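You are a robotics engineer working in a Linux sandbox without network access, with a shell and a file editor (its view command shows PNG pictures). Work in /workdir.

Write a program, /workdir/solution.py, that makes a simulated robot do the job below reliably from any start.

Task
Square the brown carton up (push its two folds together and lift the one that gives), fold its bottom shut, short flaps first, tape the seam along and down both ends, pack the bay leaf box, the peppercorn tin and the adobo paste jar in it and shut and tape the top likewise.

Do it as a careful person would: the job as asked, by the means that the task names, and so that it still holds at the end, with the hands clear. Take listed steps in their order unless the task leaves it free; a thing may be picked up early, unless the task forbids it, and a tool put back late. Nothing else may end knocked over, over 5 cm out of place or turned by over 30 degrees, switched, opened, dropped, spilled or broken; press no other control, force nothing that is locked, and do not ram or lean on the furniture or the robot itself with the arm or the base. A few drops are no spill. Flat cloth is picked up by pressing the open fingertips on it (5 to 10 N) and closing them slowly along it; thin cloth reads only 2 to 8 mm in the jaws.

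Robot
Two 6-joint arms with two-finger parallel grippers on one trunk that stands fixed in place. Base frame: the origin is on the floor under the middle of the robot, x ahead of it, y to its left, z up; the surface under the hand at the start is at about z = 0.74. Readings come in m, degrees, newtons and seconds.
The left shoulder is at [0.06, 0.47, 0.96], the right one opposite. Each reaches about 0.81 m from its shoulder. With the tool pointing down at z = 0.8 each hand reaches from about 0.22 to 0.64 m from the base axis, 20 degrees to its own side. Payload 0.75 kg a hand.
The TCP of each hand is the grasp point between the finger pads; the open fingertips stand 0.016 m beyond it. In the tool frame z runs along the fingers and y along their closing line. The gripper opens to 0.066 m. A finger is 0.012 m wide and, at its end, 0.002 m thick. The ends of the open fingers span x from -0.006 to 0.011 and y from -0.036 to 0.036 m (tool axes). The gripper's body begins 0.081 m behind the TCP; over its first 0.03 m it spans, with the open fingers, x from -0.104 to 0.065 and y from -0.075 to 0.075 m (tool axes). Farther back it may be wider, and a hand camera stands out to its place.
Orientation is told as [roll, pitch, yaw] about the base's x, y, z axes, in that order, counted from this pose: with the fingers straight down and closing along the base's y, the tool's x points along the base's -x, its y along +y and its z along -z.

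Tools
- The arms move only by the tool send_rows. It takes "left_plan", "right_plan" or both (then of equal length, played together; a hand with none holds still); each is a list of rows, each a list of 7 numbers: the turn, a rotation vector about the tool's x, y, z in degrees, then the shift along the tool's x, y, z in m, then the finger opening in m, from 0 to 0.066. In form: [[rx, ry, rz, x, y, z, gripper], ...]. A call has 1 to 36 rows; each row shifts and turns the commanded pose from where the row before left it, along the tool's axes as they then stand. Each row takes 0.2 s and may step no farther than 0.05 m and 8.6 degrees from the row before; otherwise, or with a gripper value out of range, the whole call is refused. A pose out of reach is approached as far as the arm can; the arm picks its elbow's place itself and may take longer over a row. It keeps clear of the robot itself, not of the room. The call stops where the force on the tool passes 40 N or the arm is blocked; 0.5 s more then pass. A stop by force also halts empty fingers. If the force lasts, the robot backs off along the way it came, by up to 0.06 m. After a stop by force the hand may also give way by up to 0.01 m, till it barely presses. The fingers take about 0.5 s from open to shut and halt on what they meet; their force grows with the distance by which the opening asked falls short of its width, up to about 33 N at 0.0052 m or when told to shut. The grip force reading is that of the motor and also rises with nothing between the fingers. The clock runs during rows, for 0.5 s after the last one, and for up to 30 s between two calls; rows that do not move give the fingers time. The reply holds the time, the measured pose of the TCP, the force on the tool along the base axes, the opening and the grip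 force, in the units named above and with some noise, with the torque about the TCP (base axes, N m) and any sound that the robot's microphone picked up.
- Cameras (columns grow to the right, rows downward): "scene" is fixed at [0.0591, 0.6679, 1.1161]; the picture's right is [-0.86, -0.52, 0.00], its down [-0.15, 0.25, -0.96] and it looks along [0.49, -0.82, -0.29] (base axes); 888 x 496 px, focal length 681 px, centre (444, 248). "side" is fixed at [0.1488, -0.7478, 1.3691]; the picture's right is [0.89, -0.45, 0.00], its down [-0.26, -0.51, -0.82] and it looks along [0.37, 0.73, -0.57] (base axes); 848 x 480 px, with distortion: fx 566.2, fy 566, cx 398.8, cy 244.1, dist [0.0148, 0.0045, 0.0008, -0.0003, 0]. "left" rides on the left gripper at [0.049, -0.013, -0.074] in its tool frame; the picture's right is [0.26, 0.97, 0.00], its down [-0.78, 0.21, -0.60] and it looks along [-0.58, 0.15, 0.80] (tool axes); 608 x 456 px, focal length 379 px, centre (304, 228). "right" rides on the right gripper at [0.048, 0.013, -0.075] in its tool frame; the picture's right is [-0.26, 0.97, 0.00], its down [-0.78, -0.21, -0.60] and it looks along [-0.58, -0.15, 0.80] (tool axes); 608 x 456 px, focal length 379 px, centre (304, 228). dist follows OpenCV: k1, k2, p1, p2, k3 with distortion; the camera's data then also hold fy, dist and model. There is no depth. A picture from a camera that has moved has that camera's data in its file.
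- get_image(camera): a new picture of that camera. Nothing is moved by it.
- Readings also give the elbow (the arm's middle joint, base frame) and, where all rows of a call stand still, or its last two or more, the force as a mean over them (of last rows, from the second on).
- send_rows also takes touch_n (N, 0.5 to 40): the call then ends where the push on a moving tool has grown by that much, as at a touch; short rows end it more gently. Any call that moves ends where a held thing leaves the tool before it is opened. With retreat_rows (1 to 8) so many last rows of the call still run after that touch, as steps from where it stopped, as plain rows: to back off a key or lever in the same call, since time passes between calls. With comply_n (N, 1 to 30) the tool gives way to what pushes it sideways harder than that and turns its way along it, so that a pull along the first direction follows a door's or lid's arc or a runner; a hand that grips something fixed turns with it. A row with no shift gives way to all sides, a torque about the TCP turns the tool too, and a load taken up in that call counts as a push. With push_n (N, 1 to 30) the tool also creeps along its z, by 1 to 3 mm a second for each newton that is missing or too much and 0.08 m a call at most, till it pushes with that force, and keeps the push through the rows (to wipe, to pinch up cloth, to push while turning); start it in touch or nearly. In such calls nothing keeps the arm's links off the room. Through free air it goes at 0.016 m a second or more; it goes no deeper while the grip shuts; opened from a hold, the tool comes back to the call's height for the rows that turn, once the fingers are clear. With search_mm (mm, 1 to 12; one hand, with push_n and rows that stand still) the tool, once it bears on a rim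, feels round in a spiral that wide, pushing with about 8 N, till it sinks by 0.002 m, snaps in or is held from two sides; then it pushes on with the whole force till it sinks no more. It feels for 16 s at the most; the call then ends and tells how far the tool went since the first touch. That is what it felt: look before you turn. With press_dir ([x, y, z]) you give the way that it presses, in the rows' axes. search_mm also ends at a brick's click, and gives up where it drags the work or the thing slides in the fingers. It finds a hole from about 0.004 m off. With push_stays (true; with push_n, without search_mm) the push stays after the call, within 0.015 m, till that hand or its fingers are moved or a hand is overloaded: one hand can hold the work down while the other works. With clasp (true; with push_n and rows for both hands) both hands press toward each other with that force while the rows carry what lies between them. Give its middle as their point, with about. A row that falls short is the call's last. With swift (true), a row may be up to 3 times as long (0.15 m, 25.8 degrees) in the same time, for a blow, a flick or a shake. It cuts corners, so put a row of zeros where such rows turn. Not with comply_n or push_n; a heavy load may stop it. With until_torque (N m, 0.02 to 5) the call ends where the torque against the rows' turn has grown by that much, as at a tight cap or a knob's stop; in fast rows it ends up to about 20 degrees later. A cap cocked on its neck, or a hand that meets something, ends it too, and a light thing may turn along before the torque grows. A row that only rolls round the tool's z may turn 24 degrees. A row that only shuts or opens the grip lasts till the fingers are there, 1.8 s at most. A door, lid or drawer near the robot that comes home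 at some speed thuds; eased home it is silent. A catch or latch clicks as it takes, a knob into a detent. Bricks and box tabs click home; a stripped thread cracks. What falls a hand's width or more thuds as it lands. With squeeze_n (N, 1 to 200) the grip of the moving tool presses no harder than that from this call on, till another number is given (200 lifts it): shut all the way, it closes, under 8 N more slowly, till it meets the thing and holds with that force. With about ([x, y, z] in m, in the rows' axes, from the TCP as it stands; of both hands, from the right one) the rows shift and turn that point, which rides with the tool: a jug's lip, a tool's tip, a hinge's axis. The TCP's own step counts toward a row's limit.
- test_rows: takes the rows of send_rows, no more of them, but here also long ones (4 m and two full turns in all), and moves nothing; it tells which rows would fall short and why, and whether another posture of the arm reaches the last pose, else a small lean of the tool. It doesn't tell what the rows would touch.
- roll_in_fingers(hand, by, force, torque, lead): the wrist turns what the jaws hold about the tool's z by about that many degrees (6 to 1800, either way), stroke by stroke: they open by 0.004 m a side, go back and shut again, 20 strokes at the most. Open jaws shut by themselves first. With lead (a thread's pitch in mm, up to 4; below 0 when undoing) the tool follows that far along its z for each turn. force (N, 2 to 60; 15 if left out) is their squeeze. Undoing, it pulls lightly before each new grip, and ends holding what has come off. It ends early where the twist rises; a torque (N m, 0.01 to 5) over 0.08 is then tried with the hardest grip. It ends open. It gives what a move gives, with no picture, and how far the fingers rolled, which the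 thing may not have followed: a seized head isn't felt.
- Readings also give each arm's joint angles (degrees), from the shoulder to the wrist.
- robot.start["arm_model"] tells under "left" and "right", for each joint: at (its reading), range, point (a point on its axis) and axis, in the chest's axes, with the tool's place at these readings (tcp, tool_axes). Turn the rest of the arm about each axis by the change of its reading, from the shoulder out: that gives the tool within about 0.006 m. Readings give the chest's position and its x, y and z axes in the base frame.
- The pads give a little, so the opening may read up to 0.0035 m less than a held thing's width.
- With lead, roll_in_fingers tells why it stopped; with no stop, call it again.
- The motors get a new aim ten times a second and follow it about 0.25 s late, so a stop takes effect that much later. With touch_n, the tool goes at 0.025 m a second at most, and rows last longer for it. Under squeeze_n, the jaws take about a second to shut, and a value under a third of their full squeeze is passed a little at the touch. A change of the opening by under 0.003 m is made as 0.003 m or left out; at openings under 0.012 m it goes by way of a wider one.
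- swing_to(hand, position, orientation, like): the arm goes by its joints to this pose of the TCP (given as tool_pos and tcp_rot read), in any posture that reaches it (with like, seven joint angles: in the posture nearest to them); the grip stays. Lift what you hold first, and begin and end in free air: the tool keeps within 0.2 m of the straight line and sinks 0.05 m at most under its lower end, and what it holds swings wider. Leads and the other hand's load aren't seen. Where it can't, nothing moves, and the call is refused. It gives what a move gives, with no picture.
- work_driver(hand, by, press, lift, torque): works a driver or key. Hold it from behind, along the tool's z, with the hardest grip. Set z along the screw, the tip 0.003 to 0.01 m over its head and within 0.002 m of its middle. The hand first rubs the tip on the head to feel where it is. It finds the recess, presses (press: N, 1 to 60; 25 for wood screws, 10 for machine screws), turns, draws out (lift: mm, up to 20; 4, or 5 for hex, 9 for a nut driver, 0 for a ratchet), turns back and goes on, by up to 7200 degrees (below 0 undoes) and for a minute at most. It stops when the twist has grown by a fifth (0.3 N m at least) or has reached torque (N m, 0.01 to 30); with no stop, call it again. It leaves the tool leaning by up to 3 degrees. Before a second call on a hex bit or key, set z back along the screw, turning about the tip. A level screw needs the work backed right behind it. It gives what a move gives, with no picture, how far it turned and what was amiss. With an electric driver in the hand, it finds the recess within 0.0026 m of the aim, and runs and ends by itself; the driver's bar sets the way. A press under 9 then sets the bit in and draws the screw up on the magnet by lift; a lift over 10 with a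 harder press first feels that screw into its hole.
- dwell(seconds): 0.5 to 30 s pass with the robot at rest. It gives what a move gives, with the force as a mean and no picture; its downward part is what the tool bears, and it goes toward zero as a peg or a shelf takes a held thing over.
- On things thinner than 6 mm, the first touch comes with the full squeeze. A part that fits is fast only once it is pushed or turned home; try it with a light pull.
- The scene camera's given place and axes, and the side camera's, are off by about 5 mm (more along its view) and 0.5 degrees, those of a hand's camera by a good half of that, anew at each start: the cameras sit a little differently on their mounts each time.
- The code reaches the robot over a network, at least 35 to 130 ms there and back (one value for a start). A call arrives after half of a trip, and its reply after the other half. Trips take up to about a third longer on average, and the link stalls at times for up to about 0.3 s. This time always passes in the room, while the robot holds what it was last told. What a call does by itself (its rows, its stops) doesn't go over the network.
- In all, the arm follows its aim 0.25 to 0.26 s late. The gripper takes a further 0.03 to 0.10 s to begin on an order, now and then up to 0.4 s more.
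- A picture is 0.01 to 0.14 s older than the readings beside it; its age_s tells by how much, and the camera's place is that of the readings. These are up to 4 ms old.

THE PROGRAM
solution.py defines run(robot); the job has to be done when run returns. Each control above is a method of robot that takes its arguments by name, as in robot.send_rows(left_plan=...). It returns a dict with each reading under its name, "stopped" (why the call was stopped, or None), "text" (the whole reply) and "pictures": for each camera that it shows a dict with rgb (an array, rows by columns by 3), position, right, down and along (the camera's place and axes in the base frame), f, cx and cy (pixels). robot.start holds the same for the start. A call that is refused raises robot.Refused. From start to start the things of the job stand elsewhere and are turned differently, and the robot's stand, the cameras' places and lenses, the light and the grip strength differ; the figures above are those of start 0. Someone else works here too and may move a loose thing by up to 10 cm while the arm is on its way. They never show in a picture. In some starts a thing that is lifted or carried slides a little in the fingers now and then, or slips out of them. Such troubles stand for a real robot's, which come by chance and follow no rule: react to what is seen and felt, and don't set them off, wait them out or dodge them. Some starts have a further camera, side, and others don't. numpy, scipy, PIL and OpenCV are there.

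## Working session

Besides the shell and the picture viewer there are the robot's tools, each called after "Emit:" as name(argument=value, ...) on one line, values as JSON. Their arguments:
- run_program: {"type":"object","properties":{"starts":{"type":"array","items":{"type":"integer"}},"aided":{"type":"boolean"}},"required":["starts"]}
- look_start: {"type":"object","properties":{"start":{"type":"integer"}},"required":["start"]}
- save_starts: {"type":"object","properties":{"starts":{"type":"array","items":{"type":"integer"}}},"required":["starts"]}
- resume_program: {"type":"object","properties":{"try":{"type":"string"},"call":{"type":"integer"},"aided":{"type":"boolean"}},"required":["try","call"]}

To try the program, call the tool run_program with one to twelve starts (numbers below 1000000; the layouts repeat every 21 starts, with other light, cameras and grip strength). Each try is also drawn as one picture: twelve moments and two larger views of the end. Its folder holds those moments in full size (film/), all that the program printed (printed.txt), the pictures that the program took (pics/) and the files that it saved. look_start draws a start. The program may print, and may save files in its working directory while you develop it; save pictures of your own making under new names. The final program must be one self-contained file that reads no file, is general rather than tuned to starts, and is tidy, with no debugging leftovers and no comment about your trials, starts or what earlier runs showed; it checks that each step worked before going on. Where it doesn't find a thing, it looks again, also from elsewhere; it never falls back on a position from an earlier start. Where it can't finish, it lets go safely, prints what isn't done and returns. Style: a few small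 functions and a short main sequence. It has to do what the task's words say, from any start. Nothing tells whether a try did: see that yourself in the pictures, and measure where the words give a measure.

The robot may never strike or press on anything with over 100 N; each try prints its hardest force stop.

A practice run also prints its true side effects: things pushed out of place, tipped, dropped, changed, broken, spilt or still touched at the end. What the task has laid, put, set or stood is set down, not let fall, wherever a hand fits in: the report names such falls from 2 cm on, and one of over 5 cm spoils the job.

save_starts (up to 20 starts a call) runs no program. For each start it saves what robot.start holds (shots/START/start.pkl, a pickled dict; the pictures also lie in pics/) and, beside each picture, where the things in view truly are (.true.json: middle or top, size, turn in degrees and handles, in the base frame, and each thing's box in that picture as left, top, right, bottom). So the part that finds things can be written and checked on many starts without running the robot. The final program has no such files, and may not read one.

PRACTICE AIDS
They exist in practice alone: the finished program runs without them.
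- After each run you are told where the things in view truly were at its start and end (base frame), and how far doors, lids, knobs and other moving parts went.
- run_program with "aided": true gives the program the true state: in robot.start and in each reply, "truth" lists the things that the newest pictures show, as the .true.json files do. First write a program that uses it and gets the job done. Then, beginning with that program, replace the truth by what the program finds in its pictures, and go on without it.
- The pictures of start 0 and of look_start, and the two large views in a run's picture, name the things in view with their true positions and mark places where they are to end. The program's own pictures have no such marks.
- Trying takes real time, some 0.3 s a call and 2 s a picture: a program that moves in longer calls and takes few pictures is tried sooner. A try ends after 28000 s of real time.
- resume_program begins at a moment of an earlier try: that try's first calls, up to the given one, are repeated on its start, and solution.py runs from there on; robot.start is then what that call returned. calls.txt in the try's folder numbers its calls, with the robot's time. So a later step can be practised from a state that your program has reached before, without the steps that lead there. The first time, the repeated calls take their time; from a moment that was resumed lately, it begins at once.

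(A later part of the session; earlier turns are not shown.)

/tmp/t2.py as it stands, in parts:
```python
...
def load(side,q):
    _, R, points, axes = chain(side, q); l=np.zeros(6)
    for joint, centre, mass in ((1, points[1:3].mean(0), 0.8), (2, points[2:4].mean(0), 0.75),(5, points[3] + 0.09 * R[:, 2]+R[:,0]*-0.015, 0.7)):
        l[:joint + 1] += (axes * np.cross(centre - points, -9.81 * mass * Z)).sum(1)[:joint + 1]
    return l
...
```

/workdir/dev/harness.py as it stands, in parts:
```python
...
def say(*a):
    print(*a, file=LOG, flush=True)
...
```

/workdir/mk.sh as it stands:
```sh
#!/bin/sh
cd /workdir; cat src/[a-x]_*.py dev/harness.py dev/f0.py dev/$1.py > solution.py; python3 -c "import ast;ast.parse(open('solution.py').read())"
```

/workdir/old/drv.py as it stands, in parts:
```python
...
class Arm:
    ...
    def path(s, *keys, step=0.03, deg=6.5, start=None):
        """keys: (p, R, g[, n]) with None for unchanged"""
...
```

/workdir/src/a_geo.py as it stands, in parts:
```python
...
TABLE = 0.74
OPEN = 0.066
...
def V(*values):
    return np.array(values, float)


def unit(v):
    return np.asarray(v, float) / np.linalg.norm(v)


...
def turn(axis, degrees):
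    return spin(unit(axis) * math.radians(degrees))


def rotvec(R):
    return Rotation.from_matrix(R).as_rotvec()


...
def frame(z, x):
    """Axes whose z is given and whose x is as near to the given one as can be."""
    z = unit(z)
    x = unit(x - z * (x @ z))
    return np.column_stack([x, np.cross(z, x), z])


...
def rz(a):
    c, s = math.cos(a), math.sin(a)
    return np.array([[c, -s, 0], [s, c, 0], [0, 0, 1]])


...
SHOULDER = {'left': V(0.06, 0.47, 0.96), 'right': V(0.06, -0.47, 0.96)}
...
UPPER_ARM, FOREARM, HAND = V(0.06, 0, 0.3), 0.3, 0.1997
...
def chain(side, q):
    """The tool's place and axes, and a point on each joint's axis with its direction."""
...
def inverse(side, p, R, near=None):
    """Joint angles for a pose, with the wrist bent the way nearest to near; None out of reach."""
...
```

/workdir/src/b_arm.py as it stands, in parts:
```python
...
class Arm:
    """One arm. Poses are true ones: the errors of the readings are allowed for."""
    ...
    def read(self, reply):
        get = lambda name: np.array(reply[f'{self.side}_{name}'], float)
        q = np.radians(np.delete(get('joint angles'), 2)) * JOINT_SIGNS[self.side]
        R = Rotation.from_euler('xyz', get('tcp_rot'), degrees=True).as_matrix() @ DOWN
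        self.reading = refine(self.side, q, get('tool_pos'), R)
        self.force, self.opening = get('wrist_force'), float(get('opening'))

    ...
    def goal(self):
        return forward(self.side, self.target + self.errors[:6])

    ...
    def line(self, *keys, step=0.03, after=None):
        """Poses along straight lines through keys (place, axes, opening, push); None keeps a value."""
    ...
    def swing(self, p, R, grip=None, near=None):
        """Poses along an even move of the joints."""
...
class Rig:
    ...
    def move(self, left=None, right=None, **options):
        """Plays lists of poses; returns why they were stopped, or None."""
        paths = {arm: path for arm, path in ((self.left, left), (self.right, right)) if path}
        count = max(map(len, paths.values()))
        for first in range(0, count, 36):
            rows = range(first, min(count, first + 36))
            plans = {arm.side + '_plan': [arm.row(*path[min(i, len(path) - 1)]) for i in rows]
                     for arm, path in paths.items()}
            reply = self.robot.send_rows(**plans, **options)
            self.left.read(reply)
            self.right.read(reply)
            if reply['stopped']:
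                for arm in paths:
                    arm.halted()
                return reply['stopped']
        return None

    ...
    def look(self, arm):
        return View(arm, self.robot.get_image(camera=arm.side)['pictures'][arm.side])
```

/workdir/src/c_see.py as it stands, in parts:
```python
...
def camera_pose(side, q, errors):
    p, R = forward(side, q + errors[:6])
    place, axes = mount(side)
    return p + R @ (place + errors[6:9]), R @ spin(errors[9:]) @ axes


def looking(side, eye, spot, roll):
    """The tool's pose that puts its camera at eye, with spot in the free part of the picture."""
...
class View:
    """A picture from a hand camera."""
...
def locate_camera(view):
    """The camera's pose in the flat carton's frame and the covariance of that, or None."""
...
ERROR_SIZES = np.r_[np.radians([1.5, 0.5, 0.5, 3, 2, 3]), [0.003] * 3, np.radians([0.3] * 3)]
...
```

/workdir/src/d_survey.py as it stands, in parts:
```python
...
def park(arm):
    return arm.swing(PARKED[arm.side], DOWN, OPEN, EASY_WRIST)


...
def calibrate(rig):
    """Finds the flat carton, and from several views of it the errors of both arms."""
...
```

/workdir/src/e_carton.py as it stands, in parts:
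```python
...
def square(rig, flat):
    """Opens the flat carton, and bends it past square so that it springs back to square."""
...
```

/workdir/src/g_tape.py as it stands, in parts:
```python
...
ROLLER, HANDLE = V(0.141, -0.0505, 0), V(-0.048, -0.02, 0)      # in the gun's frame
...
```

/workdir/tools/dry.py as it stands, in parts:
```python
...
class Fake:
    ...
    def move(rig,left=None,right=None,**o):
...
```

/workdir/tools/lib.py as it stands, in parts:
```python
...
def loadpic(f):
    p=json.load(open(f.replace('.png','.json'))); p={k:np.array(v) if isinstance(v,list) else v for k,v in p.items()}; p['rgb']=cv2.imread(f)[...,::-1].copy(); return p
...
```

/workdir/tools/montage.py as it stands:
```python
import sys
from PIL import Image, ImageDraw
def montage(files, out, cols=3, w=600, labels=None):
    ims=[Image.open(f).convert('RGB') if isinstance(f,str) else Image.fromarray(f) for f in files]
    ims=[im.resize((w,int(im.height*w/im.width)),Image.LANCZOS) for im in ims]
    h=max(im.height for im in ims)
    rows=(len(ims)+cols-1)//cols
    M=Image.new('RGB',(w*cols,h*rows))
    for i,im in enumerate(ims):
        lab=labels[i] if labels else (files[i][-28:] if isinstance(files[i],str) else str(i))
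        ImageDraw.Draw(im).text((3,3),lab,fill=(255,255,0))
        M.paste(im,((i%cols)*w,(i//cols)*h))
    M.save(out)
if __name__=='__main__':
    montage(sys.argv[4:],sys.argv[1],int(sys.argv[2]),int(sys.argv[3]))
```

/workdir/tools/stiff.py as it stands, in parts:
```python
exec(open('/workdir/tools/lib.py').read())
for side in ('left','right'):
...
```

Emit:
resume_program(try="057_start10", call=208, aided=true)

```text
start 10: the program ran to its end; ended at 490 s after 78 calls; force stops 0; side effects: none; picture: runs/059_start10/film.png
truly, at the start (base frame, m): brown carton middle [0.423, -0.038, 0.742], turned -91.0 degrees; bay leaf box middle [0.579, 0.196, 0.762], turned -166.0 degrees; brown carton inside top [0.379, -0.037, 0.818], turned -91.0 degrees; peppercorn tin middle [0.565, 0.275, 0.764], turned -170.0 degrees; adobo paste jar middle [0.55, 0.353, 0.764], turned -170.0 degrees; pink tray middle [0.565, 0.275, 0.747], turned -170.0 degrees; brown carton left bottom flap middle [0.339, -0.001, 0.748], turned to 0.0 degrees (shut 90.0, open 0.0); brown carton front bottom flap middle [0.335, -0.036, 0.742], turned to 0.0 degrees (shut 90.0, open 0.0); brown carton left wall middle [0.424, -0.003, 0.748], turned to 2.0 degrees (shut 90.0, open 0.0); brown carton back bottom flap middle [0.332, -0.186, 0.751], turned to 0.0 degrees (shut 90.0, open 0.0); brown carton right bottom flap middle [0.335, -0.221, 0.744], turned to -0.0 degrees (shut 90.0, open 0.0); brown carton back wall middle [0.421, -0.188, 0.751], turned to 178.0 degrees (shut 90.0, open 0.0); brown carton left top flap middle [0.509, -0.004, 0.748], turned to 0.0 degrees (shut 90.0, open 0.0); brown carton right wall middle [0.42, -0.223, 0.744], turned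 to 2.0 degrees (shut 90.0, open 0.0); brown carton front top flap middle [0.512, -0.039, 0.742], turned to 0.0 degrees (shut 90.0, open 0.0); brown carton back top flap middle [0.51, -0.189, 0.751], turned to 0.0 degrees (shut 90.0, open 0.0)
truly, at the end (base frame, m): brown carton middle [0.449, -0.198, 0.866], turned 64.0 degrees; bay leaf box middle [0.579, 0.196, 0.762], turned -166.0 degrees; brown carton inside top [0.38, -0.164, 0.911], turned 64.0 degrees; peppercorn tin middle [0.565, 0.275, 0.764], turned -170.0 degrees; adobo paste jar middle [0.55, 0.353, 0.764], turned -170.0 degrees; brown carton back bottom flap middle [0.346, -0.145, 0.917], turned to 90.3 degrees (shut 90.0, open 0.0); brown carton right bottom flap middle [0.413, -0.097, 0.913], turned to 90.0 degrees (shut 90.0, open 0.0); brown carton back wall middle [0.312, -0.128, 0.866], turned to 90.6 degrees (shut 90.0, open 0.0); brown carton left bottom flap middle [0.348, -0.229, 0.913], turned to 90.0 degrees (shut 90.0, open 0.0); brown carton left wall middle [0.331, -0.263, 0.866], turned to 89.4 degrees (shut 90.0, open 0.0); brown carton right wall middle [0.43, -0.063, 0.866], turned to 89.4 degrees (shut 90.0, open 0.0); brown carton front bottom flap middle [0.415, -0.181, 0.917], turned to 90.3 degrees (shut 90.0, open 0.0); brown carton back top flap middle [0.312, -0.129, 0.778], turned to 0.4 degrees (shut 90.0, open 0.0); brown carton left top flap middle [0.331, -0.263, 0.782], turned to -0.0 degrees (shut 90.0, open 0.0); brown carton right top flap middle [0.43, -0.063, 0.782], turned to 0.0 degrees (shut 90.0, open 0.0); red tape gun middle [0.459, -0.476, 0.769], turned -10.0 degrees
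truly, parts that move: brown carton left bottom flap turns from 90 (shut) to 0 (open) degrees: 0 at the start, 0 to 90 on the way, 90 at the end; brown carton front bottom flap turns from 90 (shut) to 0 (open) degrees: 0 at the start, 0 to 90.3 on the way, 90.3 at the end; brown carton left wall turns from 90 (shut) to 0 (open) degrees: 2 at the start, 2 to 89.5 on the way, 89.4 at the end; brown carton back bottom flap turns from 90 (shut) to 0 (open) degrees: 0 at the start, 0 to 90.3 on the way, 90.3 at the end; brown carton right bottom flap turns from 90 (shut) to 0 (open) degrees: -0 at the start, -0 to 90 on the way, 90 at the end; brown carton back wall turns from 90 (shut) to 0 (open) degrees: 178 at the start, 90.5 to 178 on the way, 90.6 at the end; brown carton left top flap turns from 90 (shut) to 0 (open) degrees: 0 at the start, 0 to 0 on the way, -0 at the end; brown carton right wall turns from 90 (shut) to 0 (open) degrees: 2 at the start, 2 to 89.5 on the way, 89.4 at the end
```

```bash
cd /workdir; ./lg start 135 | grep -v "CHECK\|gun in\|heard"
```

```text
runs/059_start10
[214] clasp t=375 l:e-3/-1/-2 F-7/9/3 r:e2/-2/-0 F12/-2/1 w 89.4 b 90/90/90/90 t 0/-0/1/1 336/-181/866 -100/90
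[215] turned t=381 l:e-6/-4/-1 F-5/14/4 r:e3/-2/0 F10/-3/0 w 89.5 b 90/90/90/90 t 0/-0/1/1 422/-109/868 158/90
[221] seen t=387 l:e-3/-1/-1 F1/-2/-4 o66 r:e5/-3/1 F8/-1/3 o66 w 89.5 b 90/90/90/90 t 0/-0/1/1 423/-108/866 158/90
      box [ 0.3935 -0.1795] -202.3 off [16.  2.] -14.3
[227] clasp t=395 l:e6/1/-2 F-4/8/4 r:e-1/3/1 F14/-1/-5 w 89.5 b 90/90/90/90 t 0/-0/1/1 422/-150/866 137/90
[228] turned t=400 l:e-7/-6/-4 F-5/12/4 r:e2/0/2 F9/-3/-1 w 89.5 b 90/90/90/90 t 0/-0/1/1 452/-204/869 68/91
[234] seen t=407 l:e4/-3/-1 F1/-2/-4 o66 r:e2/-4/3 F7/-2/3 o66 w 89.4 b 90/90/90/90 t 0/-0/1/1 452/-204/866 68/90
      box [ 0.381  -0.1745] -112.1 off [ -1. -29.] -14.1
      gun [0.451, -0.468, 0.769] -9.0 0
[248] shut t=424 l:e4/-1/-1 F1/1/25 o66 r:e-1/2/-1 F-3/-1/5 o22 w 89.4 b 90/90/90/90 t 0/-0/2/-0 454/-205/866 68/90 | gun [0.45, -0.471
[253] nose down t=436 l:e4/-1/-1 F0/2/23 o66 r:e-1/-2/1 F4/5/0 o22 w 89.4 b 90/90/90/90 t 0/-0/2/-1 454/-205/866 68/90 | gun [0.281, -0
[260] wall 0.0106 t=443 l:e4/-0/-1 F-0/2/24 o66 r:e-3/3/2 F-6/-10/-8 o22 w 89.4 b 90/90/90/90 t 0/-0/2/-1 454/-205/866 68/90 | gun [0.3
[261] up t=445 l:e4/-0/-1 F0/2/24 o66 r:e-3/5/-2 F-1/-3/-11 o22 w 89.4 b 90/90/90/90 t 0/-0/2/-1 454/-205/866 68/90 | gun [0.311, -0.32
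[271] top 0.0304 t=456 l:e4/-0/-1 F0/2/24 o66 r:e0/-3/-7 F-1/-2/1 o22 w 89.4 b 90/90/90/90 t 0/-0/2/-1 454/-205/866 68/90 | gun [0.322,
[272] rolled t=461 l:e12/5/-1 F2/4/24 o66 r:e8/-21/-11 F-9/-23/-5 o32 J-2/0/2/-1/1/-9 w 89.4 b 90/90/90/90 t 0/-0/3/-0 449/-198/870 63/
[273] off t=465 l:e11/4/-1 F1/2/24 o66 r:e3/1/-0 F4/6/1 o22 w 89.4 b 90/90/90/90 t 0/0/2/0 449/-198/866 64/90 | gun [0.273, -0.393, 1.0
[280] laid t=481 l:e1/1/6 F4/-4/-3 o66 r:e-4/2/-4 F2/-0/11 o22 w 89.4 b 90/90/90/90 t -0/0/2/0 449/-198/866 64/90 | gun [0.459, -0.476,
[285] seen t=489 l:e1/0/2 F6/-11/0 o66 r:e-0/-3/-6 F8/-0/2 o66 w 89.4 b 90/90/90/90 t -0/0/2/0 449/-198/866 64/90
      box [ 0.3805 -0.163 ] -116.3 off [-10.  -5.] -4.2
  File "solution.py", line 688, in tumble   File "solution.py", line 269, in swing   File "solution.py", line 219, in solve     raise T
```

```bash
cd /workdir; cat > tools/roller.py <<'E'
exec(open('/workdir/tools/lib.py').read())
for run in sys.argv[1].split(','):
  log=pickle.load(open(glob.glob(f'/workdir/runs/{run}*/log.pkl')[0],'rb')); T={}
  for e in log:
    for t in e['rep'].get('truth',[]): T[t['name'].replace('brown carton ','')]=dict(t,call=e['call'])
    g=T.get('red tape gun')
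    if not g or g['tilt']<70 or g['call']!=e['call'] or e['name']!='send_rows': continue
    A=Arm.__new__(Arm); A.__dict__.update(e['arms']['right']); A.read(e['rep']); p,R=A.at
    a,b=R.T@(V(*g['centre'])-p),R.T@(V(*g['handles'][0])-p); d=unit(a-b); z=unit(np.cross(d,Y)); G=frame(z,d)@turn(Z,-math.degrees(math.atan2(18,93.5)))
    r=p+R@(a+G@ROLLER); c=lambda n:V(*T[n]['centre']); m=(c('left wall')+c('right wall'))/2; u=c('right wall')-c('left wall'); u*=-np.sign(u[1]); B=frame(Z,u)
    f=lambda v:'/'.join('%.0f'%x for x in v)
    print(run,e['call'],'true',f(B.T@(r-m)*1000-V(0,0,51)),'model',f(B.T@(p+R@A.lever-m)*1000-V(0,0,51)),'goal',f(B.T@(A.goal[0]+A.goal[1]@A.lever-m)*1000-V(0,0,51)),'push',f(B.T@A.push),'F',f(B.T@A.force),'J',f(np.degrees(A.reading-A.target)),'axis',f(B.T@R@G[:,2]*57),e['rep']['text'].count('rip')-e['rep']['text'].count('grip'))
E
python3 tools/roller.py 057,058,059
```

```text
057 178 true 208/-3/38 model 196/1/40 goal 200/-0/40 push 0/0/0 F -5/5/2 J -1/0/-0/1/-1/-1 axis 0/-57/-0 0
057 180 true 152/-6/-47 model 140/-2/-44 goal 145/-0/-45 push 0/0/0 F -2/-0/1 J -0/-0/0/1/-1/-0 axis 0/-57/-0 0
057 181 true 156/-6/-49 model 146/-1/-46 goal 145/-0/-45 push 0/0/0 F 5/-4/-8 J 0/-0/0/0/-0/-0 axis 0/-57/0 0
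057 182 true 143/-6/-50 model 133/-2/-47 goal 128/-0/-45 push 0/0/0 F 7/-5/-8 J -0/-0/0/0/0/-1 axis 0/-57/0 0
057 183 true 124/-7/-46 model 110/-4/-43 goal 125/-0/-45 push -9/0/0 F 11/-3/-8 J 1/-0/-0/1/-0/3 axis -1/-57/-0 0
057 184 true 126/-8/-47 model 107/-4/-43 goal 119/-0/-45 push -9/0/0 F 11/-5/-8 J 1/-0/-0/1/-0/2 axis -1/-57/0 0
057 185 true 124/-8/-48 model 104/-4/-43 goal 114/-0/-45 push -9/0/0 F 12/-3/-8 J 1/-0/-0/1/0/1 axis -1/-57/-0 1
057 186 true 125/-7/-49 model 102/-4/-44 goal 110/0/-45 push -9/0/0 F 11/-4/-8 J 1/-0/-0/1/0/1 axis -0/-57/-0 0
057 187 true 126/-6/-48 model 100/-3/-44 goal 107/0/-45 push -9/0/0 F 12/-4/-8 J 1/-0/0/0/0/1 axis -0/-57/-0 0
057 188 true 125/-7/-26 model 96/-5/-21 goal 104/0/-18 push -9/0/1 F 5/2/-12 J 1/0/0/0/0/2 axis -1/-57/-0 1
057 189 true 137/0/-25 model 122/-1/-20 goal 123/-0/-18 push 0/0/0 F -8/5/-1 J -0/0/0/0/-0/0 axis 0/-57/-1 0
057 190 true 97/-1/28 model 80/-1/33 goal 78/0/35 push 0/0/0 F 7/-3/-10 J -0/0/0/0/-0/-0 axis -0/-57/-1 0
057 191 true 98/1/29 model 79/0/35 goal 78/0/35 push 0/0/0 F 0/2/-11 J 0/0/-0/-0/0/0 axis -0/-57/-2 0
057 192 true 94/-1/15 model 80/5/19 goal 78/1/14 push 0/0/-6 F -6/3/10 J 0/-0/-0/-1/0/-1 axis 0/-57/-1 1
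057 193 true 97/-1/14 model 81/4/19 goal 78/4/19 push 0/0/-6 F 4/-3/-6 J 0/-0/0/-0/0/-0 axis 1/-57/-0 0
057 194 true -26/3/15 model -38/5/18 goal -42/4/19 push -1/-0/-6 F 9/-4/-1 J 0/0/-0/-0/0/-1 axis 0/-57/-1 4
057 195 true 191/4/66 model 178/5/75 goal 178/4/75 push 0/0/0 F -6/5/2 J -0/0/-0/0/-0/-0 axis 0/-57/-1 0
057 196 true 191/3/66 model 178/4/75 goal 178/3/75 push 0/0/0 F -5/5/0 J -0/0/0/0/-0/-0 axis 0/-57/-1 0
058 251 true 209/-11/40 model 199/-7/42 goal 200/-4/40 push 0/0/0 F -6/1/1 J 0/-1/0/0/-0/-0 axis 1/-57/-0 0
058 253 true 153/-11/-44 model 143/-7/-42 goal 145/-4/-45 push 0/0/0 F -0/-0/1 J 0/-1/0/0/-0/-0 axis 1/-57/-0 0
058 254 true 159/-8/-47 model 146/-4/-45 goal 145/-4/-45 push 0/0/0 F 7/-0/-9 J -0/-0/0/0/0/-0 axis -0/-57/-0 0
058 255 true 143/-7/-49 model 132/-4/-47 goal 128/-4/-45 push 0/0/0 F 8/-2/-7 J -0/0/0/0/0/-0 axis -0/-57/-0 0
058 256 true 124/-8/-44 model 112/-4/-41 goal 126/-4/-45 push -9/0/0 F 10/-1/-8 J 0/0/-0/0/-0/3 axis -2/-57/-0 0
058 257 true 124/-9/-44 model 110/-5/-41 goal 122/-4/-45 push -9/0/0 F 12/-1/-7 J 0/-0/-0/0/-0/3 axis -2/-57/-0 0
058 258 true 125/-7/-45 model 108/-4/-41 goal 120/-4/-45 push -9/0/0 F 12/-0/-8 J 0/-0/-0/0/-0/3 axis -2/-57/-1 0
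058 259 true 125/-8/-46 model 105/-4/-41 goal 117/-4/-45 push -9/0/0 F 12/-1/-8 J 0/0/-1/0/-0/3 axis -2/-57/-0 0
058 260 true 123/-10/-46 model 104/-4/-41 goal 114/-4/-45 push -9/0/0 F 12/-1/-8 J 0/-0/-0/0/-0/3 axis -1/-57/0 1
058 261 true 124/-9/-22 model 102/-5/-17 goal 112/-4/-18 push -9/0/1 F 6/0/-11 J 0/0/-0/0/-0/3 axis -1/-57/-0 1
058 262 true 150/-8/-24 model 133/-6/-19 goal 132/-4/-18 push 0/0/0 F -9/0/-1 J 0/0/-0/0/0/-1 axis 0/-57/-0 0
058 263 true 106/-7/29 model 89/-6/33 goal 87/-4/35 push 0/0/0 F 8/0/-11 J -0/0/-0/0/0/-0 axis -0/-57/-0 0
058 264 true 100/-7/14 model 87/2/17 goal 87/-4/14 push 0/0/-6 F -3/-1/18 J -0/0/-0/-1/-0/-1 axis 1/-57/0 1
058 265 true 99/-7/14 model 88/-0/17 goal 87/-4/18 push 0/0/-6 F 7/-0/0 J -0/1/-0/-1/0/-1 axis -0/-57/0 0
058 266 true -19/-6/14 model -31/-0/18 goal -33/-4/18 push -1/0/-6 F 9/0/4 J -0/-0/0/-0/-0/-0 axis 0/-57/0 3
058 267 true 200/-13/70 model 186/-5/73 goal 187/-4/74 push 0/0/0 F -7/1/1 J 0/0/-0/0/0/-0 axis -0/-57/1 1
058 268 true 200/-10/69 model 188/-3/72 goal 187/-2/74 push 0/0/0 F -5/0/0 J 0/0/0/-0/0/-0 axis -0/-57/1 0
059 253 true 211/-4/39 model 200/-2/41 goal 200/-1/40 push 0/0/0 F -6/1/0 J -0/-1/0/0/-1/-1 axis 1/-57/-1 0
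059 254 true 155/-4/-46 model 143/-2/-43 goal 145/-1/-45 push 0/0/0 F -1/0/1 J -0/-1/0/0/-1/-0 axis 1/-57/-0 0
059 255 true 160/-4/-48 model 147/-2/-45 goal 145/-1/-45 push 0/0/0 F 7/-0/-7 J -0/-0/0/0/0/-0 axis 0/-57/-0 0
059 256 true 142/-5/-48 model 132/-2/-46 goal 128/-1/-45 push 0/0/0 F 7/0/-9 J 0/-0/0/0/0/-0 axis 0/-57/-0 0
059 257 true 125/-8/-43 model 112/-4/-40 goal 126/-1/-45 push -9/-0/0 F 10/0/-9 J 1/-0/-0/0/0/4 axis -2/-57/-0 0
059 258 true 123/-5/-43 model 110/-4/-40 goal 123/-1/-45 push -9/-0/0 F 11/-1/-8 J 1/-0/-0/0/0/3 axis -1/-57/-1 0
059 259 true 125/-5/-45 model 108/-4/-41 goal 120/-1/-45 push -9/-0/0 F 11/-1/-8 J 1/-0/-0/0/0/3 axis -1/-57/-1 0
059 260 true 124/-7/-45 model 106/-4/-41 goal 117/-1/-45 push -9/-0/0 F 12/-1/-8 J 1/-0/-0/0/0/3 axis -1/-57/-0 0
059 261 true 125/-5/-23 model 104/-6/-18 goal 115/-1/-18 push -9/-0/1 F 3/0/-11 J 1/0/-0/0/-0/3 axis -1/-57/-2 0
059 262 true 154/-6/-22 model 135/-5/-18 goal 134/-1/-18 push 0/0/0 F -9/1/-1 J 0/0/-0/0/0/-1 axis 1/-57/-1 0
059 263 true 109/-5/30 model 91/-7/33 goal 89/-1/35 push 0/0/0 F 8/0/-11 J 0/0/-0/0/1/-0 axis 0/-57/-1 0
059 264 true 105/1/32 model 87/-0/35 goal 90/-1/35 push 0/0/0 F -9/-1/-0 J -0/0/-0/0/-0/-0 axis 1/-57/-2 0
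059 265 true 108/1/33 model 90/0/36 goal 90/-1/35 push 0/0/0 F -10/2/0 J -0/-0/0/-0/-0/-0 axis 0/-57/-2 0
059 266 true 107/-0/32 model 90/-1/36 goal 89/-1/35 push 0/0/0 F 7/1/-8 J 0/-0/0/-0/0/0 axis 0/-57/-2 0
059 267 true 120/1/6 model 103/2/9 goal 90/-1/14 push 0/0/-6 F 0/-2/5 J -0/0/1/-1/0/-3 axis 2/-57/-1 1
059 268 true 124/-0/0 model 107/1/3 goal 90/-1/10 push 0/0/-6 F 2/-0/2 J -0/0/1/-0/0/-3 axis 2/-57/-1 1
059 269 true 124/-1/-7 model 107/-0/-4 goal 90/-1/5 push 0/0/-6 F 2/-1/1 J -0/1/1/-0/0/-3 axis 2/-57/-1 0
059 270 true 126/-1/-14 model 107/-1/-11 goal 90/-1/-2 push 0/0/-6 F 2/1/1 J -0/1/1/-0/0/-3 axis 2/-57/-1 0
059 271 true 125/-2/-21 model 107/-2/-18 goal 90/-1/-10 push 0/0/-6 F 2/-0/1 J -0/1/1/0/0/-3 axis 2/-57/-1 0
059 272 true 132/14/-14 model 32/22/-34 goal -20/4/-20 push -1/-0/-6 F 24/2/-5 J -2/0/2/-1/1/-9 axis 6/-56/5 1
059 273 true 213/-23/32 model 196/22/39 goal 199/20/40 push 0/0/0 F -7/1/1 J -0/0/-0/-0/-1/-0 axis 4/-56/10 0
059 274 true 214/-23/32 model 198/21/38 goal 199/20/40 push 0/0/0 F -6/1/-0 J -0/0/0/0/-1/-0 axis 4/-56/10 0
```

```bash
cd /workdir; ls tools; ls runs/008_start10 runs/008_start10/pics | head -50; cat runs/008_start10/log.txt | cut -c1-200 | head; wc -l tools/*cal*; cat tools/*cal*.py | head -70
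```

```text
calib1.py
calib2.py
calib3.py
calib4.py
common.py
crop.py
dry.py
dryf.sh
gunreach.py
lagfit.py
lagfit2.py
layouts.py
lib.py
montage.py
pickviews.py
plotlay.py
roller.py
servo1.py
stiff.py
runs/008_start10:
calls.txt
ck_cal.pkl
ck_sq.pkl
film
film.png
log.pkl
log.txt
pics
printed.txt
solution.py

runs/008_start10/pics:
000_left.json
000_left.png
000_right.json
000_right.png
000_scene.json
000_scene.png
000_side.json
000_side.png
004_right.json
004_right.png
006_right.json
006_right.png
009_right.json
009_right.png
011_right.json
011_right.png
014_right.json
014_right.png
016_right.json
016_right.png
020_left.json
020_left.png
023_left.json
023_left.png
026_left.json
026_left.png
028_left.json
028_left.png
031_left.json
031_left.png
035_left.json
035_left.png
036_right.json
036_right.png
046_side.json
046_side.png
047_scene.json
calib [ 0.4228 -0.0345  0.74  ] -90.19962416984748 [ 2.6  5.2 11.5  2.1  1.9  1.9  2.1  1.4  3.2  4.5] [ 1.6 -0.5  0.6 -2.5  1.8  0.6] [-0.4 -0.2  0.4  2.4 -1.7  0.7] {'name': 'brown carton', 'centre'
    pics 28 ('left', 'right')
{'name': 'red tape gun', 'centre': [0.456, -0.462, 0.769], 'size': [0.307, 0.125, 0.058], 'yaw': -9.0, 'tilt': 0, 'foot_top_z': [0.74, 0.798], 'handles': [[0.361, -0.464, 0.769]], 'call': 28}
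None
{'name': 'pink tray', 'centre': [0.565, 0.275, 0.747], 'size': [0.17, 0.26, 0.014], 'yaw': -170.0, 'tilt': 0, 'foot_top_z': [0.74, 0.754], 'call': 28}
CHECKPOINT cal 29
[30] above t=68 l:e-2/0/-1 F-7/5/3 o0 r:e0/1/1 F2/1/4 o0 wall 2.0 bot 0/-0/0/0 top 0/-0/0/0 [0.423, -0.038, 0.742] -91.0 0
[34] settled t=71 l:e1/-0/-0 F-3/3/3 o0 r:e-1/-0/-2 F3/2/-2 o0 wall 2.0 bot 0/-0/0/0 top 0/-0/0/0 [0.423, -0.038, 0.742] -91.0 0
    pics 37 ('side', 'scene')
[37] down t=73 l:e3/-0/5 F-4/6/9 o0 r:e1/-1/3 F-1/-1/4 o0 wall 2.0 bot 0/-0/0/0 top 0/-0/0/0 [0.423, -0.038, 0.742] -91.0 0
   62 tools/calib1.py
   35 tools/calib2.py
   26 tools/calib3.py
   19 tools/calib4.py
  142 total
exec(open('/workdir/tools/common.py').read())
from scipy.ndimage import map_coordinates
def segs():
    zl=lambda u:0.0055+(u+0.11)*0.035+0.0008
    zb=0.0107
    S=[]
    for s in (1,-1):
        # left flap, counter-clockwise for s=1
        a=[(0.037,0.052,zl(0.037)),(0.037,0.123,zl(0.037)),(-0.107,0.123,zl(-0.107)),(-0.107,0.052,zl(-0.107))]
        b=[(0.257,0.052,zb),(0.257,0.127,zb),(0.043,0.127,zb),(0.043,0.052,zb)]
        for poly in (a,b):
            P=np.array(poly)*[1,s,1]
            if s<0:P=P[::-1]
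            S+= [(P[i],P[i+1]) for i in range(3)]
    S.append((V(-0.11,0.046,zl(-0.11)),V(-0.11,-0.046,zl(-0.11))))
    S.append((V(0.26,-0.046,zb),V(0.26,0.046,zb)))
    return S
def samples(S,step=0.006):
    P=[];N=[];I=[]
    for k,(a,b) in enumerate(S):
        n=int(np.linalg.norm(b-a)/step)
        for t in (np.arange(n)+0.5)/n: P.append(a+(b-a)*t);N.append(unit(np.cross(b-a,Z)));I.append(k)
    return np.array(P),np.array(N),np.array(I)
def fit(cam,fm,P,N,slot):
    im=cam['rgb'].astype(np.float32); f=cv2.GaussianBlur(im[...,0]-im[...,2],(0,0),0.7)
    pos,C=camRT(cam); x=np.zeros(6)
    def pr(x,P): return proj(cam,P,pos+x[:3],Rot.from_rotvec(x[3:]).as_matrix()@C)
    for rng in (45,30,15,8,4,2.5,2.5):
        u=pr(x,P); t=pr(x,P+np.cross(Z,N)*1e-3)-u; n=np.column_stack([t[:,1],-t[:,0]]); n/=np.linalg.norm(n,axis=1)[:,None]
        n*=np.sign(((pr(x,P+N*1e-3)-u)*n).sum(1))[:,None]
        d=np.arange(-rng,rng+0.01,0.25 if rng<5 else 0.5); G=u[:,None]+n[:,None]*d[None,:,None]
        sm=lambda I,G,c=0: map_coordinates(I,[G[...,1],G[...,0]],order=1,cval=c)
        g=sm(f,G-n[:,None])-sm(f,G+n[:,None]); g[sm(fm,G,1)>0]=0
        k=g.argmax(1); ok=(g.max(1)>10)&(k>0)&(k<len(d)-1)
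        if rng>10: ok&=~slot
        tg=G[np.arange(len(P)),k]
        r=least_squares(lambda x:np.r_[((pr(x,P[ok])-tg[ok])*n[ok]).sum(1),x[:3]/0.02,x[3:]/0.06],x,loss='cauchy',f_scale=max(0.5,rng/6)); x=r.x
    res=((pr(x,P)-tg)*n).sum(1); res[~ok]=np.nan
    return pos+x[:3],Rot.from_rotvec(x[3:]).as_matrix()@C,res,np.linalg.inv(r.jac.T@r.jac)
if __name__=='__main__':
  out={}
  for run in ('004_start6','004_start18','004_start10'):
    L=pickle.load(open(f'runs/{run}/log.pkl','rb')); c,R=carton_frame(L[0]['rep']['truth']); c[2]=0.7418
    P,N,I=samples(segs()); slot=(np.abs(P[:,0]-0.04)<0.004)&(np.abs(N[:,0])>0.5)
    ims=[];RES=[];acc=0;wt=0; out[run]=[]
    for h in ('right','left'):
        E=[e for e in L if e['kind']=='pic' and e['cam']==h]
        fm=np.percentile([e['rep']['pictures'][h]['rgb'].max(2) for e in E],50,axis=0)<70
        fm=cv2.dilate(fm.astype(np.uint8),np.ones((9,9))); fm[:3]=fm[-3:]=1; fm[:,:3]=fm[:,-3:]=1; fm=fm.astype(np.float32)
        for e in E:
            cam=e['rep']['pictures'][h]; pos,C,res,cov=fit(cam,fm,P@R.T+c,N@R.T,slot); RES.append(res)
            p0,C0=camRT(cam)
            good=(np.abs(res)<0.7).sum()
            out[run].append(dict(h=h,rep={k:v for k,v in e['last'].items() if k not in('pictures','truth')},cmd=e['cmd'][h],pos=pos,C=C,p0=p0,C0=C0,cov=cov,good=good))
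            if run=='004_start6': print(h,good,np.isfinite(res).sum(),(pos-p0)*1000,np.degrees(rotvec(C@C0.T)).round(1),np.sqrt(np.diag(cov)[:3]).max().round(4))
            gu,gv=np.meshgrid(np.arange(-0.13,0.28,0.0003),np.arange(-0.145,0.145,0.0003))
            W=np.stack([gu,gv,np.minimum(0.0107,0.0063+(gu+0.11)*0.035)],-1).reshape(-1,3)@R.T+c; u=proj(cam,W,pos,C).reshape(*gu.shape,2).astype(np.float32)
            w=(1-cv2.remap(fm,u[...,0],u[...,1],1,borderValue=1))*(good>60)*(np.abs(unit(pos-c-R@V(.075,0,0))[2])>0.9)
            acc=acc+cv2.remap(cam['rgb'],u[...,0],u[...,1],1)*w[...,None]; wt=wt+w
    RES=np.array(RES); print([round(float(np.nanmedian(RES[:,I==k])),2) for k in range(I.max()+1)])
    cv2.imwrite(f'view/rect_{run}.png',(acc/(wt[...,None]+1e-6))[::-1,:,::-1].astype(np.uint8))
  pickle.dump(out,open('calib1.pkl','wb'))
exec(open('/workdir/tools/common.py').read())
D=pickle.load(open('calib1.pkl','rb'))
def grav(h,q):
    p,R,P,A=chain(h,q)
    pts=[(1,(P[1]+P[2])/2,0.8),(2,P[2]+(P[3]-P[2])*0.5,0.75),(5,P[3]+R[:,2]*0.09,0.7)]
    t=np.zeros(6)
    for j in range(6):
        for k,c,m in pts:
```

```bash
cd /workdir; cat tools/calib2.py | sed -n 8,35p; cat > tools/flex.py <<'E'
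exec(open('/workdir/tools/lib.py').read())
import os
if not os.path.exists('/tmp/sight.pkl'):
    D={}
    for d in sorted(glob.glob('/workdir/runs/008_*')):
        log=pickle.load(open(d+'/log.pkl','rb')); fs=[f for f in sorted(glob.glob(d+'/pics/*.png')) if '/000' not in f]; k=0; S=[]; last=None
        for e in log:
            if e['call']>27: break
            if e['name']=='send_rows': last=e
            if e['name']=='get_image':
                side=e['kw']['camera']; pic=loadpic(fs[k]); k+=1
                A=Arm.__new__(Arm); A.__dict__.update(e['arms'][side]); A.errors=np.zeros(12); v=View(A,pic); s=locate_camera(v)
                if s: S.append((side,v.q,A.way.copy(),s))
        T={t['name']:t for e in log[:28] for t in e['rep'].get('truth',[])}; D[d]=(S,T['brown carton']); print(d,len(S))
    pickle.dump(D,open('/tmp/sight.pkl','wb'))
D=pickle.load(open('/tmp/sight.pkl','rb'))
def load(side,q):
    _,R,points,axes=chain(side,q); L=np.zeros(6)
    for joint,centre,mass in ((1,points[1:3].mean(0),0.8),(2,points[2:4].mean(0),0.75),(5,points[3]+0.09*R[:,2],0.7)):
        L[:joint+1]+=(axes*np.cross(centre-points,-9.81*mass*Z)).sum(1)[:joint+1]
    return L
def fit(S,t,terms,shared=None):
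    W=[np.linalg.cholesky(np.linalg.inv(0.5*s[3][2]+np.diag([4e-4]*3+[1.2e-3]*3)**2)).T for s in S]; L=[load(s[0],s[1]) for s in S]
    def mis(x):
        B=rz(math.radians(t['yaw']+10*x[26])); o=V(*t['centre'][:2],TABLE)+V(x[24],x[25],0)*0.05; r=[]
        for s,w,l in zip(S,W,L):
            e=(x[:12] if s[0]=='left' else x[12:24])*ERROR_SIZES; e=e.copy(); y=x[27:].reshape(-1,6)
            for n,c in zip(terms,y): e[:6]+=np.radians(c)*{'flex':l,'sign':np.tanh(l/0.1),'way':s[2]}[n]
            p,R=camera_pose(s[0],s[1],e); r.append(w@np.r_[B.T@(p-o)-s[3][0],rotvec(B.T@R@s[3][1].T)])
        return np.array(r)
    x=least_squares(lambda x:np.r_[mis(x).ravel(),x],np.zeros(27+6*len(terms)),loss='soft_l1',f_scale=2).x
    return x,np.linalg.norm(mis(x),axis=1)
if __name__=='__main__':
  for terms in ([],['flex'],['sign'],['way']):
    print(terms); M=[]; P=[]; O=[]
    for d,(S,t) in D.items():
        x,m=fit(S,t,terms); M.append(np.median(m)); P.append(x[27:]); O.append([x[24]*50,x[25]*50,x[26]*10])
    print(np.round(M,1),'\n mean',np.mean(P,0).round(2),'sd',np.std(P,0).round(2),'origin rms',np.sqrt(np.mean(np.square(O),0)).round(2))
E
time python3 tools/flex.py
```

```text
        for k,c,m in pts:
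            if j<=k: t[j]+=A[j]@np.cross(c-P[j],V(0,0,-9.81*m))
    return t
for run,E in D.items():
  for h in ('right','left'):
    F=[e for e in E if e['h']==h and e['good']>80]
    A=[];b=[];rows=[]
    for e in F:
        q=joints(e['rep'],h); p,R,P,Ax=chain(h,q); cp=e['p0']
        J=np.vstack([np.cross(Ax,cp-P).T,Ax.T]); err=np.r_[e['pos']-cp,rotvec(e['C']@e['C0'].T)]
        W=np.linalg.cholesky(np.linalg.inv(e['cov']*0.1+np.diag([3e-4]*3+[1e-3]*3)**2)).T
        rows.append((J,err,W,grav(h,q),R,q,cp))
    def solve(name,feat,prior):
        A=np.vstack([W@feat(J,t,R,q,cp) for J,err,W,t,R,q,cp in rows]); b=np.concatenate([W@r[1] for r in rows])
        x=np.linalg.lstsq(np.vstack([A,np.diag(1/np.array(prior))]),np.r_[b,np.zeros(len(prior))],rcond=None)[0]
        res=np.array([err-feat(J,t,R,q,cp)@x for J,err,W,t,R,q,cp in rows])
        print(run,h,name,'chi',round(np.sqrt(np.mean((A@x-b)**2)),2),'mm',(res[:,:3].std(0)*1000).round(1),'deg',np.degrees(res[:,3:].std(0)).round(2))
        return x,res
    cam=lambda R:np.block([[R,np.zeros((3,3))],[np.zeros((3,3)),R]])
    wor=lambda cp:np.column_stack([np.r_[X,0,0,0],np.r_[Y,0,0,0],np.r_[np.cross(Z,cp-V(.4,-.1,0)),Z]])
    pc=[.003]*3+[.006]*3+[.001,.001,.006]
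    x,_=solve('off',lambda J,t,R,q,cp:np.hstack([J,cam(R),wor(cp)]),[.05]*6+pc)
    x,_=solve('off+g',lambda J,t,R,q,cp:np.hstack([J,J*t,cam(R),wor(cp)]),[.05]*6+[.05]*6+pc); print('   ',np.degrees(x[:6]).round(2),np.degrees(x[6:12]).round(2),(x[12:15]*1000).round(1),np.degrees(x[15:18]).round(2))
    x,_=solve('off+g+b',lambda J,t,R,q,cp:np.hstack([J,J*t,J*np.tanh(t/0.1),cam(R),wor(cp)]),[.05]*6+[.05]*6+[.02]*6+pc); print('   ',np.degrees(x[:6]).round(2),np.degrees(x[6:12]).round(2),np.degrees(x[12:18]).round(2),(x[18:21]*1000).round(1),np.degrees(x[21:24]).round(2))
    big=[.05]*3+[.05]*3
    base=lambda cp:np.column_stack([np.r_[a,0,0,0] for a in (X,Y,Z)]+[np.r_[np.cross(a,cp-SHOULDER[h]),a] for a in (X,Y,Z)])
    x,res=solve('off+base',lambda J,t,R,q,cp:np.hstack([J,cam(R),base(cp)]),[.05]*6+big+big); print('   ',np.degrees(x[:6]).round(2),(x[6:9]*1000).round(1),np.degrees(x[9:12]).round(2),(x[12:15]*1000).round(1),np.degrees(x[15:18]).round(2))
    x,res=solve('off+g+base',lambda J,t,R,q,cp:np.hstack([J,cam(R),base(cp),J*t]),[.05]*6+big+big+[.05]*6); print('   ',np.degrees(x[:6]).round(2),(x[6:9]*1000).round(1),np.degrees(x[9:12]).round(2),(x[12:15]*1000).round(1),np.degrees(x[15:18]).round(2),np.degrees(x[18:]).round(2))
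/workdir/runs/008_start10 11
/workdir/runs/008_start16 11
/workdir/runs/008_start18 11
/workdir/runs/008_start20 11
/workdir/runs/008_start26 11
/workdir/runs/008_start27 11
/workdir/runs/008_start31 11
/workdir/runs/008_start48 11
/workdir/runs/008_start5 11
/workdir/runs/008_start52 11
/workdir/runs/008_start6 11
/workdir/runs/008_start8 11
[]
[2.5 3.9 3.9 2.5 2.4 3.8 2.  3.1 2.6 2.2 4.9 2.7] 
 mean [] sd [] origin rms [3.78 2.34 0.53]
['flex']
[2.4 4.3 3.6 2.2 2.8 3.4 1.8 3.5 2.3 1.9 4.8 2.6] 
 mean [-0.   -0.   -0.05 -0.25 -0.24  0.  ] sd [0.   0.03 0.07 0.22 0.31 0.  ] origin rms [3.78 2.38 0.53]
['sign']
[2.3 4.  3.9 2.4 2.5 3.4 2.  2.9 2.5 1.7 4.5 2.8] 
 mean [-0.   -0.17  0.19 -0.07  0.01  0.  ] sd [0.   0.13 0.19 0.07 0.09 0.  ] origin rms [3.91 2.42 0.53]
['way']
[2.5 3.4 4.4 2.3 2.1 3.9 2.4 3.3 2.4 2.  5.1 3.2] 
 mean [-0.01 -0.   -0.02  0.02 -0.01  0.05] sd [0.03 0.03 0.03 0.06 0.05 0.03] origin rms [3.79 2.37 0.52]
real	0m58.365s
user	0m57.878s
sys	0m0.180s
```

```bash
cd /workdir; cat > dev/e23.py <<'E'
def main(rig, L, R, **state):
    o, yaw, _ = calibrate(rig); mid = o + 0.07 * turn(Z, yaw) @ X; rng = np.random.default_rng(1); say('cal done', SPY.n)
    for arm in (R, L):
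        want = [(0, -25), (30, -30), (-30, -30), (60, -20), (-60, -20), (70, 30), (-70, 30), (90, 70), (-90, 70), (0, 15), (50, 100), (-50, 100)]
        C = []
        for _ in range(6000):
            d = unit(rng.normal(size=3) * V(1, 1, 0) + Z * rng.uniform(0.5, 2)); eye = mid + d * rng.uniform(0.3, 0.46)
            p, A = looking(arm.side, eye, mid, rng.uniform(-180, 180)); q = inverse(arm.side, p, A, V(0, 0, 1.5, 0, 0, 0))
            w = p - A[:, 2] * HAND
            if q is None or p[2] < 0.98 or w[2] < 1.0 or min(w[0], p[0]) < 0.22 or np.linalg.norm(w - SHOULDER[arm.side]) > 0.57 or d[2] < 0.55 or max(p[0], w[0]) > 0.55: continue
            C.append((q, p, A))
        Q = np.degrees([c[0] for c in C])
        for j4, j5 in want:
            k = np.argmin(np.hypot(Q[:, 3] - j4, Q[:, 4] - j5)); q, p, A = C[k]; say(arm.side, j4, j5, Q[k].round())
            rig.move(**{arm.side: arm.swing(V(*p[:2], 1.12) if inverse(arm.side, V(*p[:2], 1.12), A, q) is not None else p, A, OPEN, q)}); rig.move(**{arm.side: arm.line((p, A))}); rig.look(arm)
            rig.move(**{arm.side: arm.line((p + 0.03 * Z, A))})
        rig.move(**{arm.side: park(arm)})
E
./mk.sh e23; python3 tools/dry.py 10 > /dev/null; cat /tmp/dry_start10/log.txt
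```

```text
cal done 25
right 0 -25 [ 40. -11. 127.  14.  18. 156.]
right 30 -30 [ 40. -11. 127.  14.  18. 156.]
right -30 -30 [ 52.  -3. 117. -10.  27. 160.]
right 60 -20 [ 38. -18. 141.  78.  12.  77.]
right -60 -20 [   3.  -29.  147. -113.  -33.  -42.]
right 70 30 [ 27. -11. 132.  66.  33.  65.]
right -70 30 [ 49. -14. 128. -35.  37. -85.]
right 90 70 [-14. -13. 145.  81.  72.  36.]
right -90 70 [  67.   18.   88.  -43.   70. -108.]
right 0 15 [ 40. -11. 127.  14.  18. 156.]
right 50 100 [ -8.  16. 102.  50.  99. -14.]
right -50 100 [  69.   31.   56.  -41.   96. -109.]
left 0 -25 [ -63.   13.  102.    4.   14. -142.]
left 30 -30 [-44.  -8. 134.  43. -17. 132.]
left -30 -30 [-42.  -2. 122. -22.  10. 149.]
left 60 -20 [-44.  -8. 134.  43. -17. 132.]
left -60 -20 [ -52.    8.  110.  -61.   11. -101.]
left 70 30 [-68.  18.  95.  53.  33. 105.]
left -70 30 [-38.   9. 108. -76.  33. -78.]
left 90 70 [-71.  28.  70.  39.  63.  96.]
left -90 70 [-24.  16. 108. -88.  56. -56.]
left 0 15 [ -63.   13.  102.    4.   14. -142.]
left 50 100 [-69.  25.  67.  34.  72.  85.]
left -50 100 [-31.  39.  54. -44.  94.  -7.]
```

Emit:
run_program(starts=[10,29])

```text
start 10: the program ran to its end; ended at 268 s after 136 calls; force stops 0; side effects: none; picture: runs/060_start10/film.png
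truly, at the start (base frame, m): brown carton middle [0.423, -0.038, 0.742], turned -91.0 degrees; bay leaf box middle [0.579, 0.196, 0.762], turned -166.0 degrees; brown carton inside top [0.379, -0.037, 0.818], turned -91.0 degrees; peppercorn tin middle [0.565, 0.275, 0.764], turned -170.0 degrees; adobo paste jar middle [0.55, 0.353, 0.764], turned -170.0 degrees; pink tray middle [0.565, 0.275, 0.747], turned -170.0 degrees; brown carton left bottom flap middle [0.339, -0.001, 0.748], turned to 0.0 degrees (shut 90.0, open 0.0); brown carton front bottom flap middle [0.335, -0.036, 0.742], turned to 0.0 degrees (shut 90.0, open 0.0); brown carton left wall middle [0.424, -0.003, 0.748], turned to 2.0 degrees (shut 90.0, open 0.0); brown carton back bottom flap middle [0.332, -0.186, 0.751], turned to 0.0 degrees (shut 90.0, open 0.0); brown carton right bottom flap middle [0.335, -0.221, 0.744], turned to -0.0 degrees (shut 90.0, open 0.0); brown carton back wall middle [0.421, -0.188, 0.751], turned to 178.0 degrees (shut 90.0, open 0.0); brown carton left top flap middle [0.509, -0.004, 0.748], turned to 0.0 degrees (shut 90.0, open 0.0); brown carton right wall middle [0.42, -0.223, 0.744], turned to 2.0 degrees (shut 90.0, open 0.0); brown carton front top flap middle [0.512, -0.039, 0.742], turned to 0.0 degrees (shut 90.0, open 0.0); brown carton back top flap middle [0.51, -0.189, 0.751], turned to 0.0 degrees (shut 90.0, open 0.0)
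truly, at the end (base frame, m): brown carton middle [0.423, -0.038, 0.742], turned -91.0 degrees; bay leaf box middle [0.579, 0.196, 0.762], turned -166.0 degrees; brown carton inside top [0.379, -0.037, 0.818], turned -91.0 degrees; peppercorn tin middle [0.565, 0.275, 0.764], turned -170.0 degrees; adobo paste jar middle [0.55, 0.353, 0.764], turned -170.0 degrees; brown carton back wall middle [0.421, -0.188, 0.751], turned to 178.0 degrees (shut 90.0, open 0.0); brown carton back bottom flap middle [0.332, -0.186, 0.751], turned to 0.0 degrees (shut 90.0, open 0.0); brown carton right wall middle [0.42, -0.223, 0.744], turned to 2.0 degrees (shut 90.0, open 0.0); brown carton back top flap middle [0.51, -0.189, 0.751], turned to 0.0 degrees (shut 90.0, open 0.0); brown carton right bottom flap middle [0.335, -0.221, 0.744], turned to -0.0 degrees (shut 90.0, open 0.0); brown carton right top flap middle [0.505, -0.224, 0.744], turned to -0.0 degrees (shut 90.0, open 0.0); brown carton front bottom flap middle [0.335, -0.036, 0.742], turned to 0.0 degrees (shut 90.0, open 0.0); brown carton left wall middle [0.424, -0.003, 0.748], turned to 2.0 degrees (shut 90.0, open 0.0); brown carton front top flap middle [0.512, -0.039, 0.742], turned to 0.0 degrees (shut 90.0, open 0.0); brown carton left bottom flap middle [0.339, -0.001, 0.748], turned to 0.0 degrees (shut 90.0, open 0.0); brown carton left top flap middle [0.509, -0.004, 0.748], turned to 0.0 degrees (shut 90.0, open 0.0)
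truly, parts that move: brown carton left bottom flap turns from 90 (shut) to 0 (open) degrees: 0 at the start, 0 to 0 on the way, 0 at the end; brown carton front bottom flap turns from 90 (shut) to 0 (open) degrees: 0 at the start, 0 to 0 on the way, 0 at the end; brown carton left wall turns from 90 (shut) to 0 (open) degrees: 2 at the start, 2 to 2 on the way, 2 at the end; brown carton back bottom flap turns from 90 (shut) to 0 (open) degrees: 0 at the start, 0 to 0 on the way, 0 at the end; brown carton right bottom flap turns from 90 (shut) to 0 (open) degrees: -0 at the start, -0 to -0 on the way, -0 at the end; brown carton back wall turns from 90 (shut) to 0 (open) degrees: 178 at the start, 178 to 178 on the way, 178 at the end; brown carton left top flap turns from 90 (shut) to 0 (open) degrees: 0 at the start, 0 to 0 on the way, 0 at the end; brown carton right wall turns from 90 (shut) to 0 (open) degrees: 2 at the start, 2 to 2 on the way, 2 at the end

start 29: the program ran to its end; ended at 282 s after 138 calls; force stops 0; side effects: none; picture: runs/060_start29/film.png
truly, at the start (base frame, m): brown carton middle [0.445, -0.145, 0.742], turned -90.0 degrees; bay leaf box middle [0.37, 0.211, 0.762], turned 16.0 degrees; brown carton inside top [0.4, -0.145, 0.818], turned -90.0 degrees; peppercorn tin middle [0.387, 0.133, 0.764], turned 12.0 degrees; adobo paste jar middle [0.403, 0.055, 0.764], turned 12.0 degrees; pink tray middle [0.387, 0.133, 0.747], turned 12.0 degrees; brown carton left bottom flap middle [0.36, -0.11, 0.748], turned to 0.0 degrees (shut 90.0, open 0.0); brown carton front bottom flap middle [0.356, -0.145, 0.742], turned to 0.0 degrees (shut 90.0, open 0.0); brown carton back bottom flap middle [0.356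, -0.295, 0.751], turned to 0.0 degrees (shut 90.0, open 0.0); brown carton left wall middle [0.445, -0.11, 0.748], turned to 2.0 degrees (shut 90.0, open 0.0); brown carton right bottom flap middle [0.36, -0.33, 0.744], turned to -0.0 degrees (shut 90.0, open 0.0); brown carton back wall middle [0.445, -0.295, 0.751], turned to 178.0 degrees (shut 90.0, open 0.0); brown carton right wall middle [0.445, -0.33, 0.744], turned to 2.0 degrees (shut 90.0, open 0.0); brown carton left top flap middle [0.53, -0.11, 0.748], turned to 0.0 degrees (shut 90.0, open 0.0); brown carton front top flap middle [0.534, -0.145, 0.742], turned to 0.0 degrees (shut 90.0, open 0.0); brown carton back top flap middle [0.534, -0.295, 0.751], turned to 0.0 degrees (shut 90.0, open 0.0)
truly, at the end (base frame, m): brown carton middle [0.445, -0.145, 0.742], turned -90.0 degrees; bay leaf box middle [0.37, 0.211, 0.762], turned 16.0 degrees; brown carton inside top [0.4, -0.145, 0.818], turned -90.0 degrees; peppercorn tin middle [0.387, 0.133, 0.764], turned 12.0 degrees; adobo paste jar middle [0.403, 0.055, 0.764], turned 12.0 degrees; red tape gun middle [0.474, -0.553, 0.769], turned -17.0 degrees; brown carton right top flap middle [0.53, -0.33, 0.744], turned to -0.0 degrees (shut 90.0, open 0.0); brown carton right wall middle [0.445, -0.33, 0.744], turned to 2.0 degrees (shut 90.0, open 0.0); brown carton back top flap middle [0.534, -0.295, 0.751], turned to 0.0 degrees (shut 90.0, open 0.0); brown carton back wall middle [0.445, -0.295, 0.751], turned to 178.0 degrees (shut 90.0, open 0.0); brown carton right bottom flap middle [0.36, -0.33, 0.744], turned to -0.0 degrees (shut 90.0, open 0.0); brown carton back bottom flap middle [0.356, -0.295, 0.751], turned to 0.0 degrees (shut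 90.0, open 0.0)
truly, parts that move: brown carton left bottom flap turns from 90 (shut) to 0 (open) degrees: 0 at the start, 0 to 0 on the way, 0 at the end; brown carton front bottom flap turns from 90 (shut) to 0 (open) degrees: 0 at the start, 0 to 0 on the way, 0 at the end; brown carton back bottom flap turns from 90 (shut) to 0 (open) degrees: 0 at the start, 0 to 0 on the way, 0 at the end; brown carton left wall turns from 90 (shut) to 0 (open) degrees: 2 at the start, 2 to 2 on the way, 2 at the end; brown carton right bottom flap turns from 90 (shut) to 0 (open) degrees: -0 at the start, -0 to -0 on the way, -0 at the end; brown carton back wall turns from 90 (shut) to 0 (open) degrees: 178 at the start, 178 to 178 on the way, 178 at the end; brown carton right wall turns from 90 (shut) to 0 (open) degrees: 2 at the start, 2 to 2 on the way, 2 at the end; brown carton left top flap turns from 90 (shut) to 0 (open) degrees: 0 at the start, 0 to 0 on the way, 0 at the end
```

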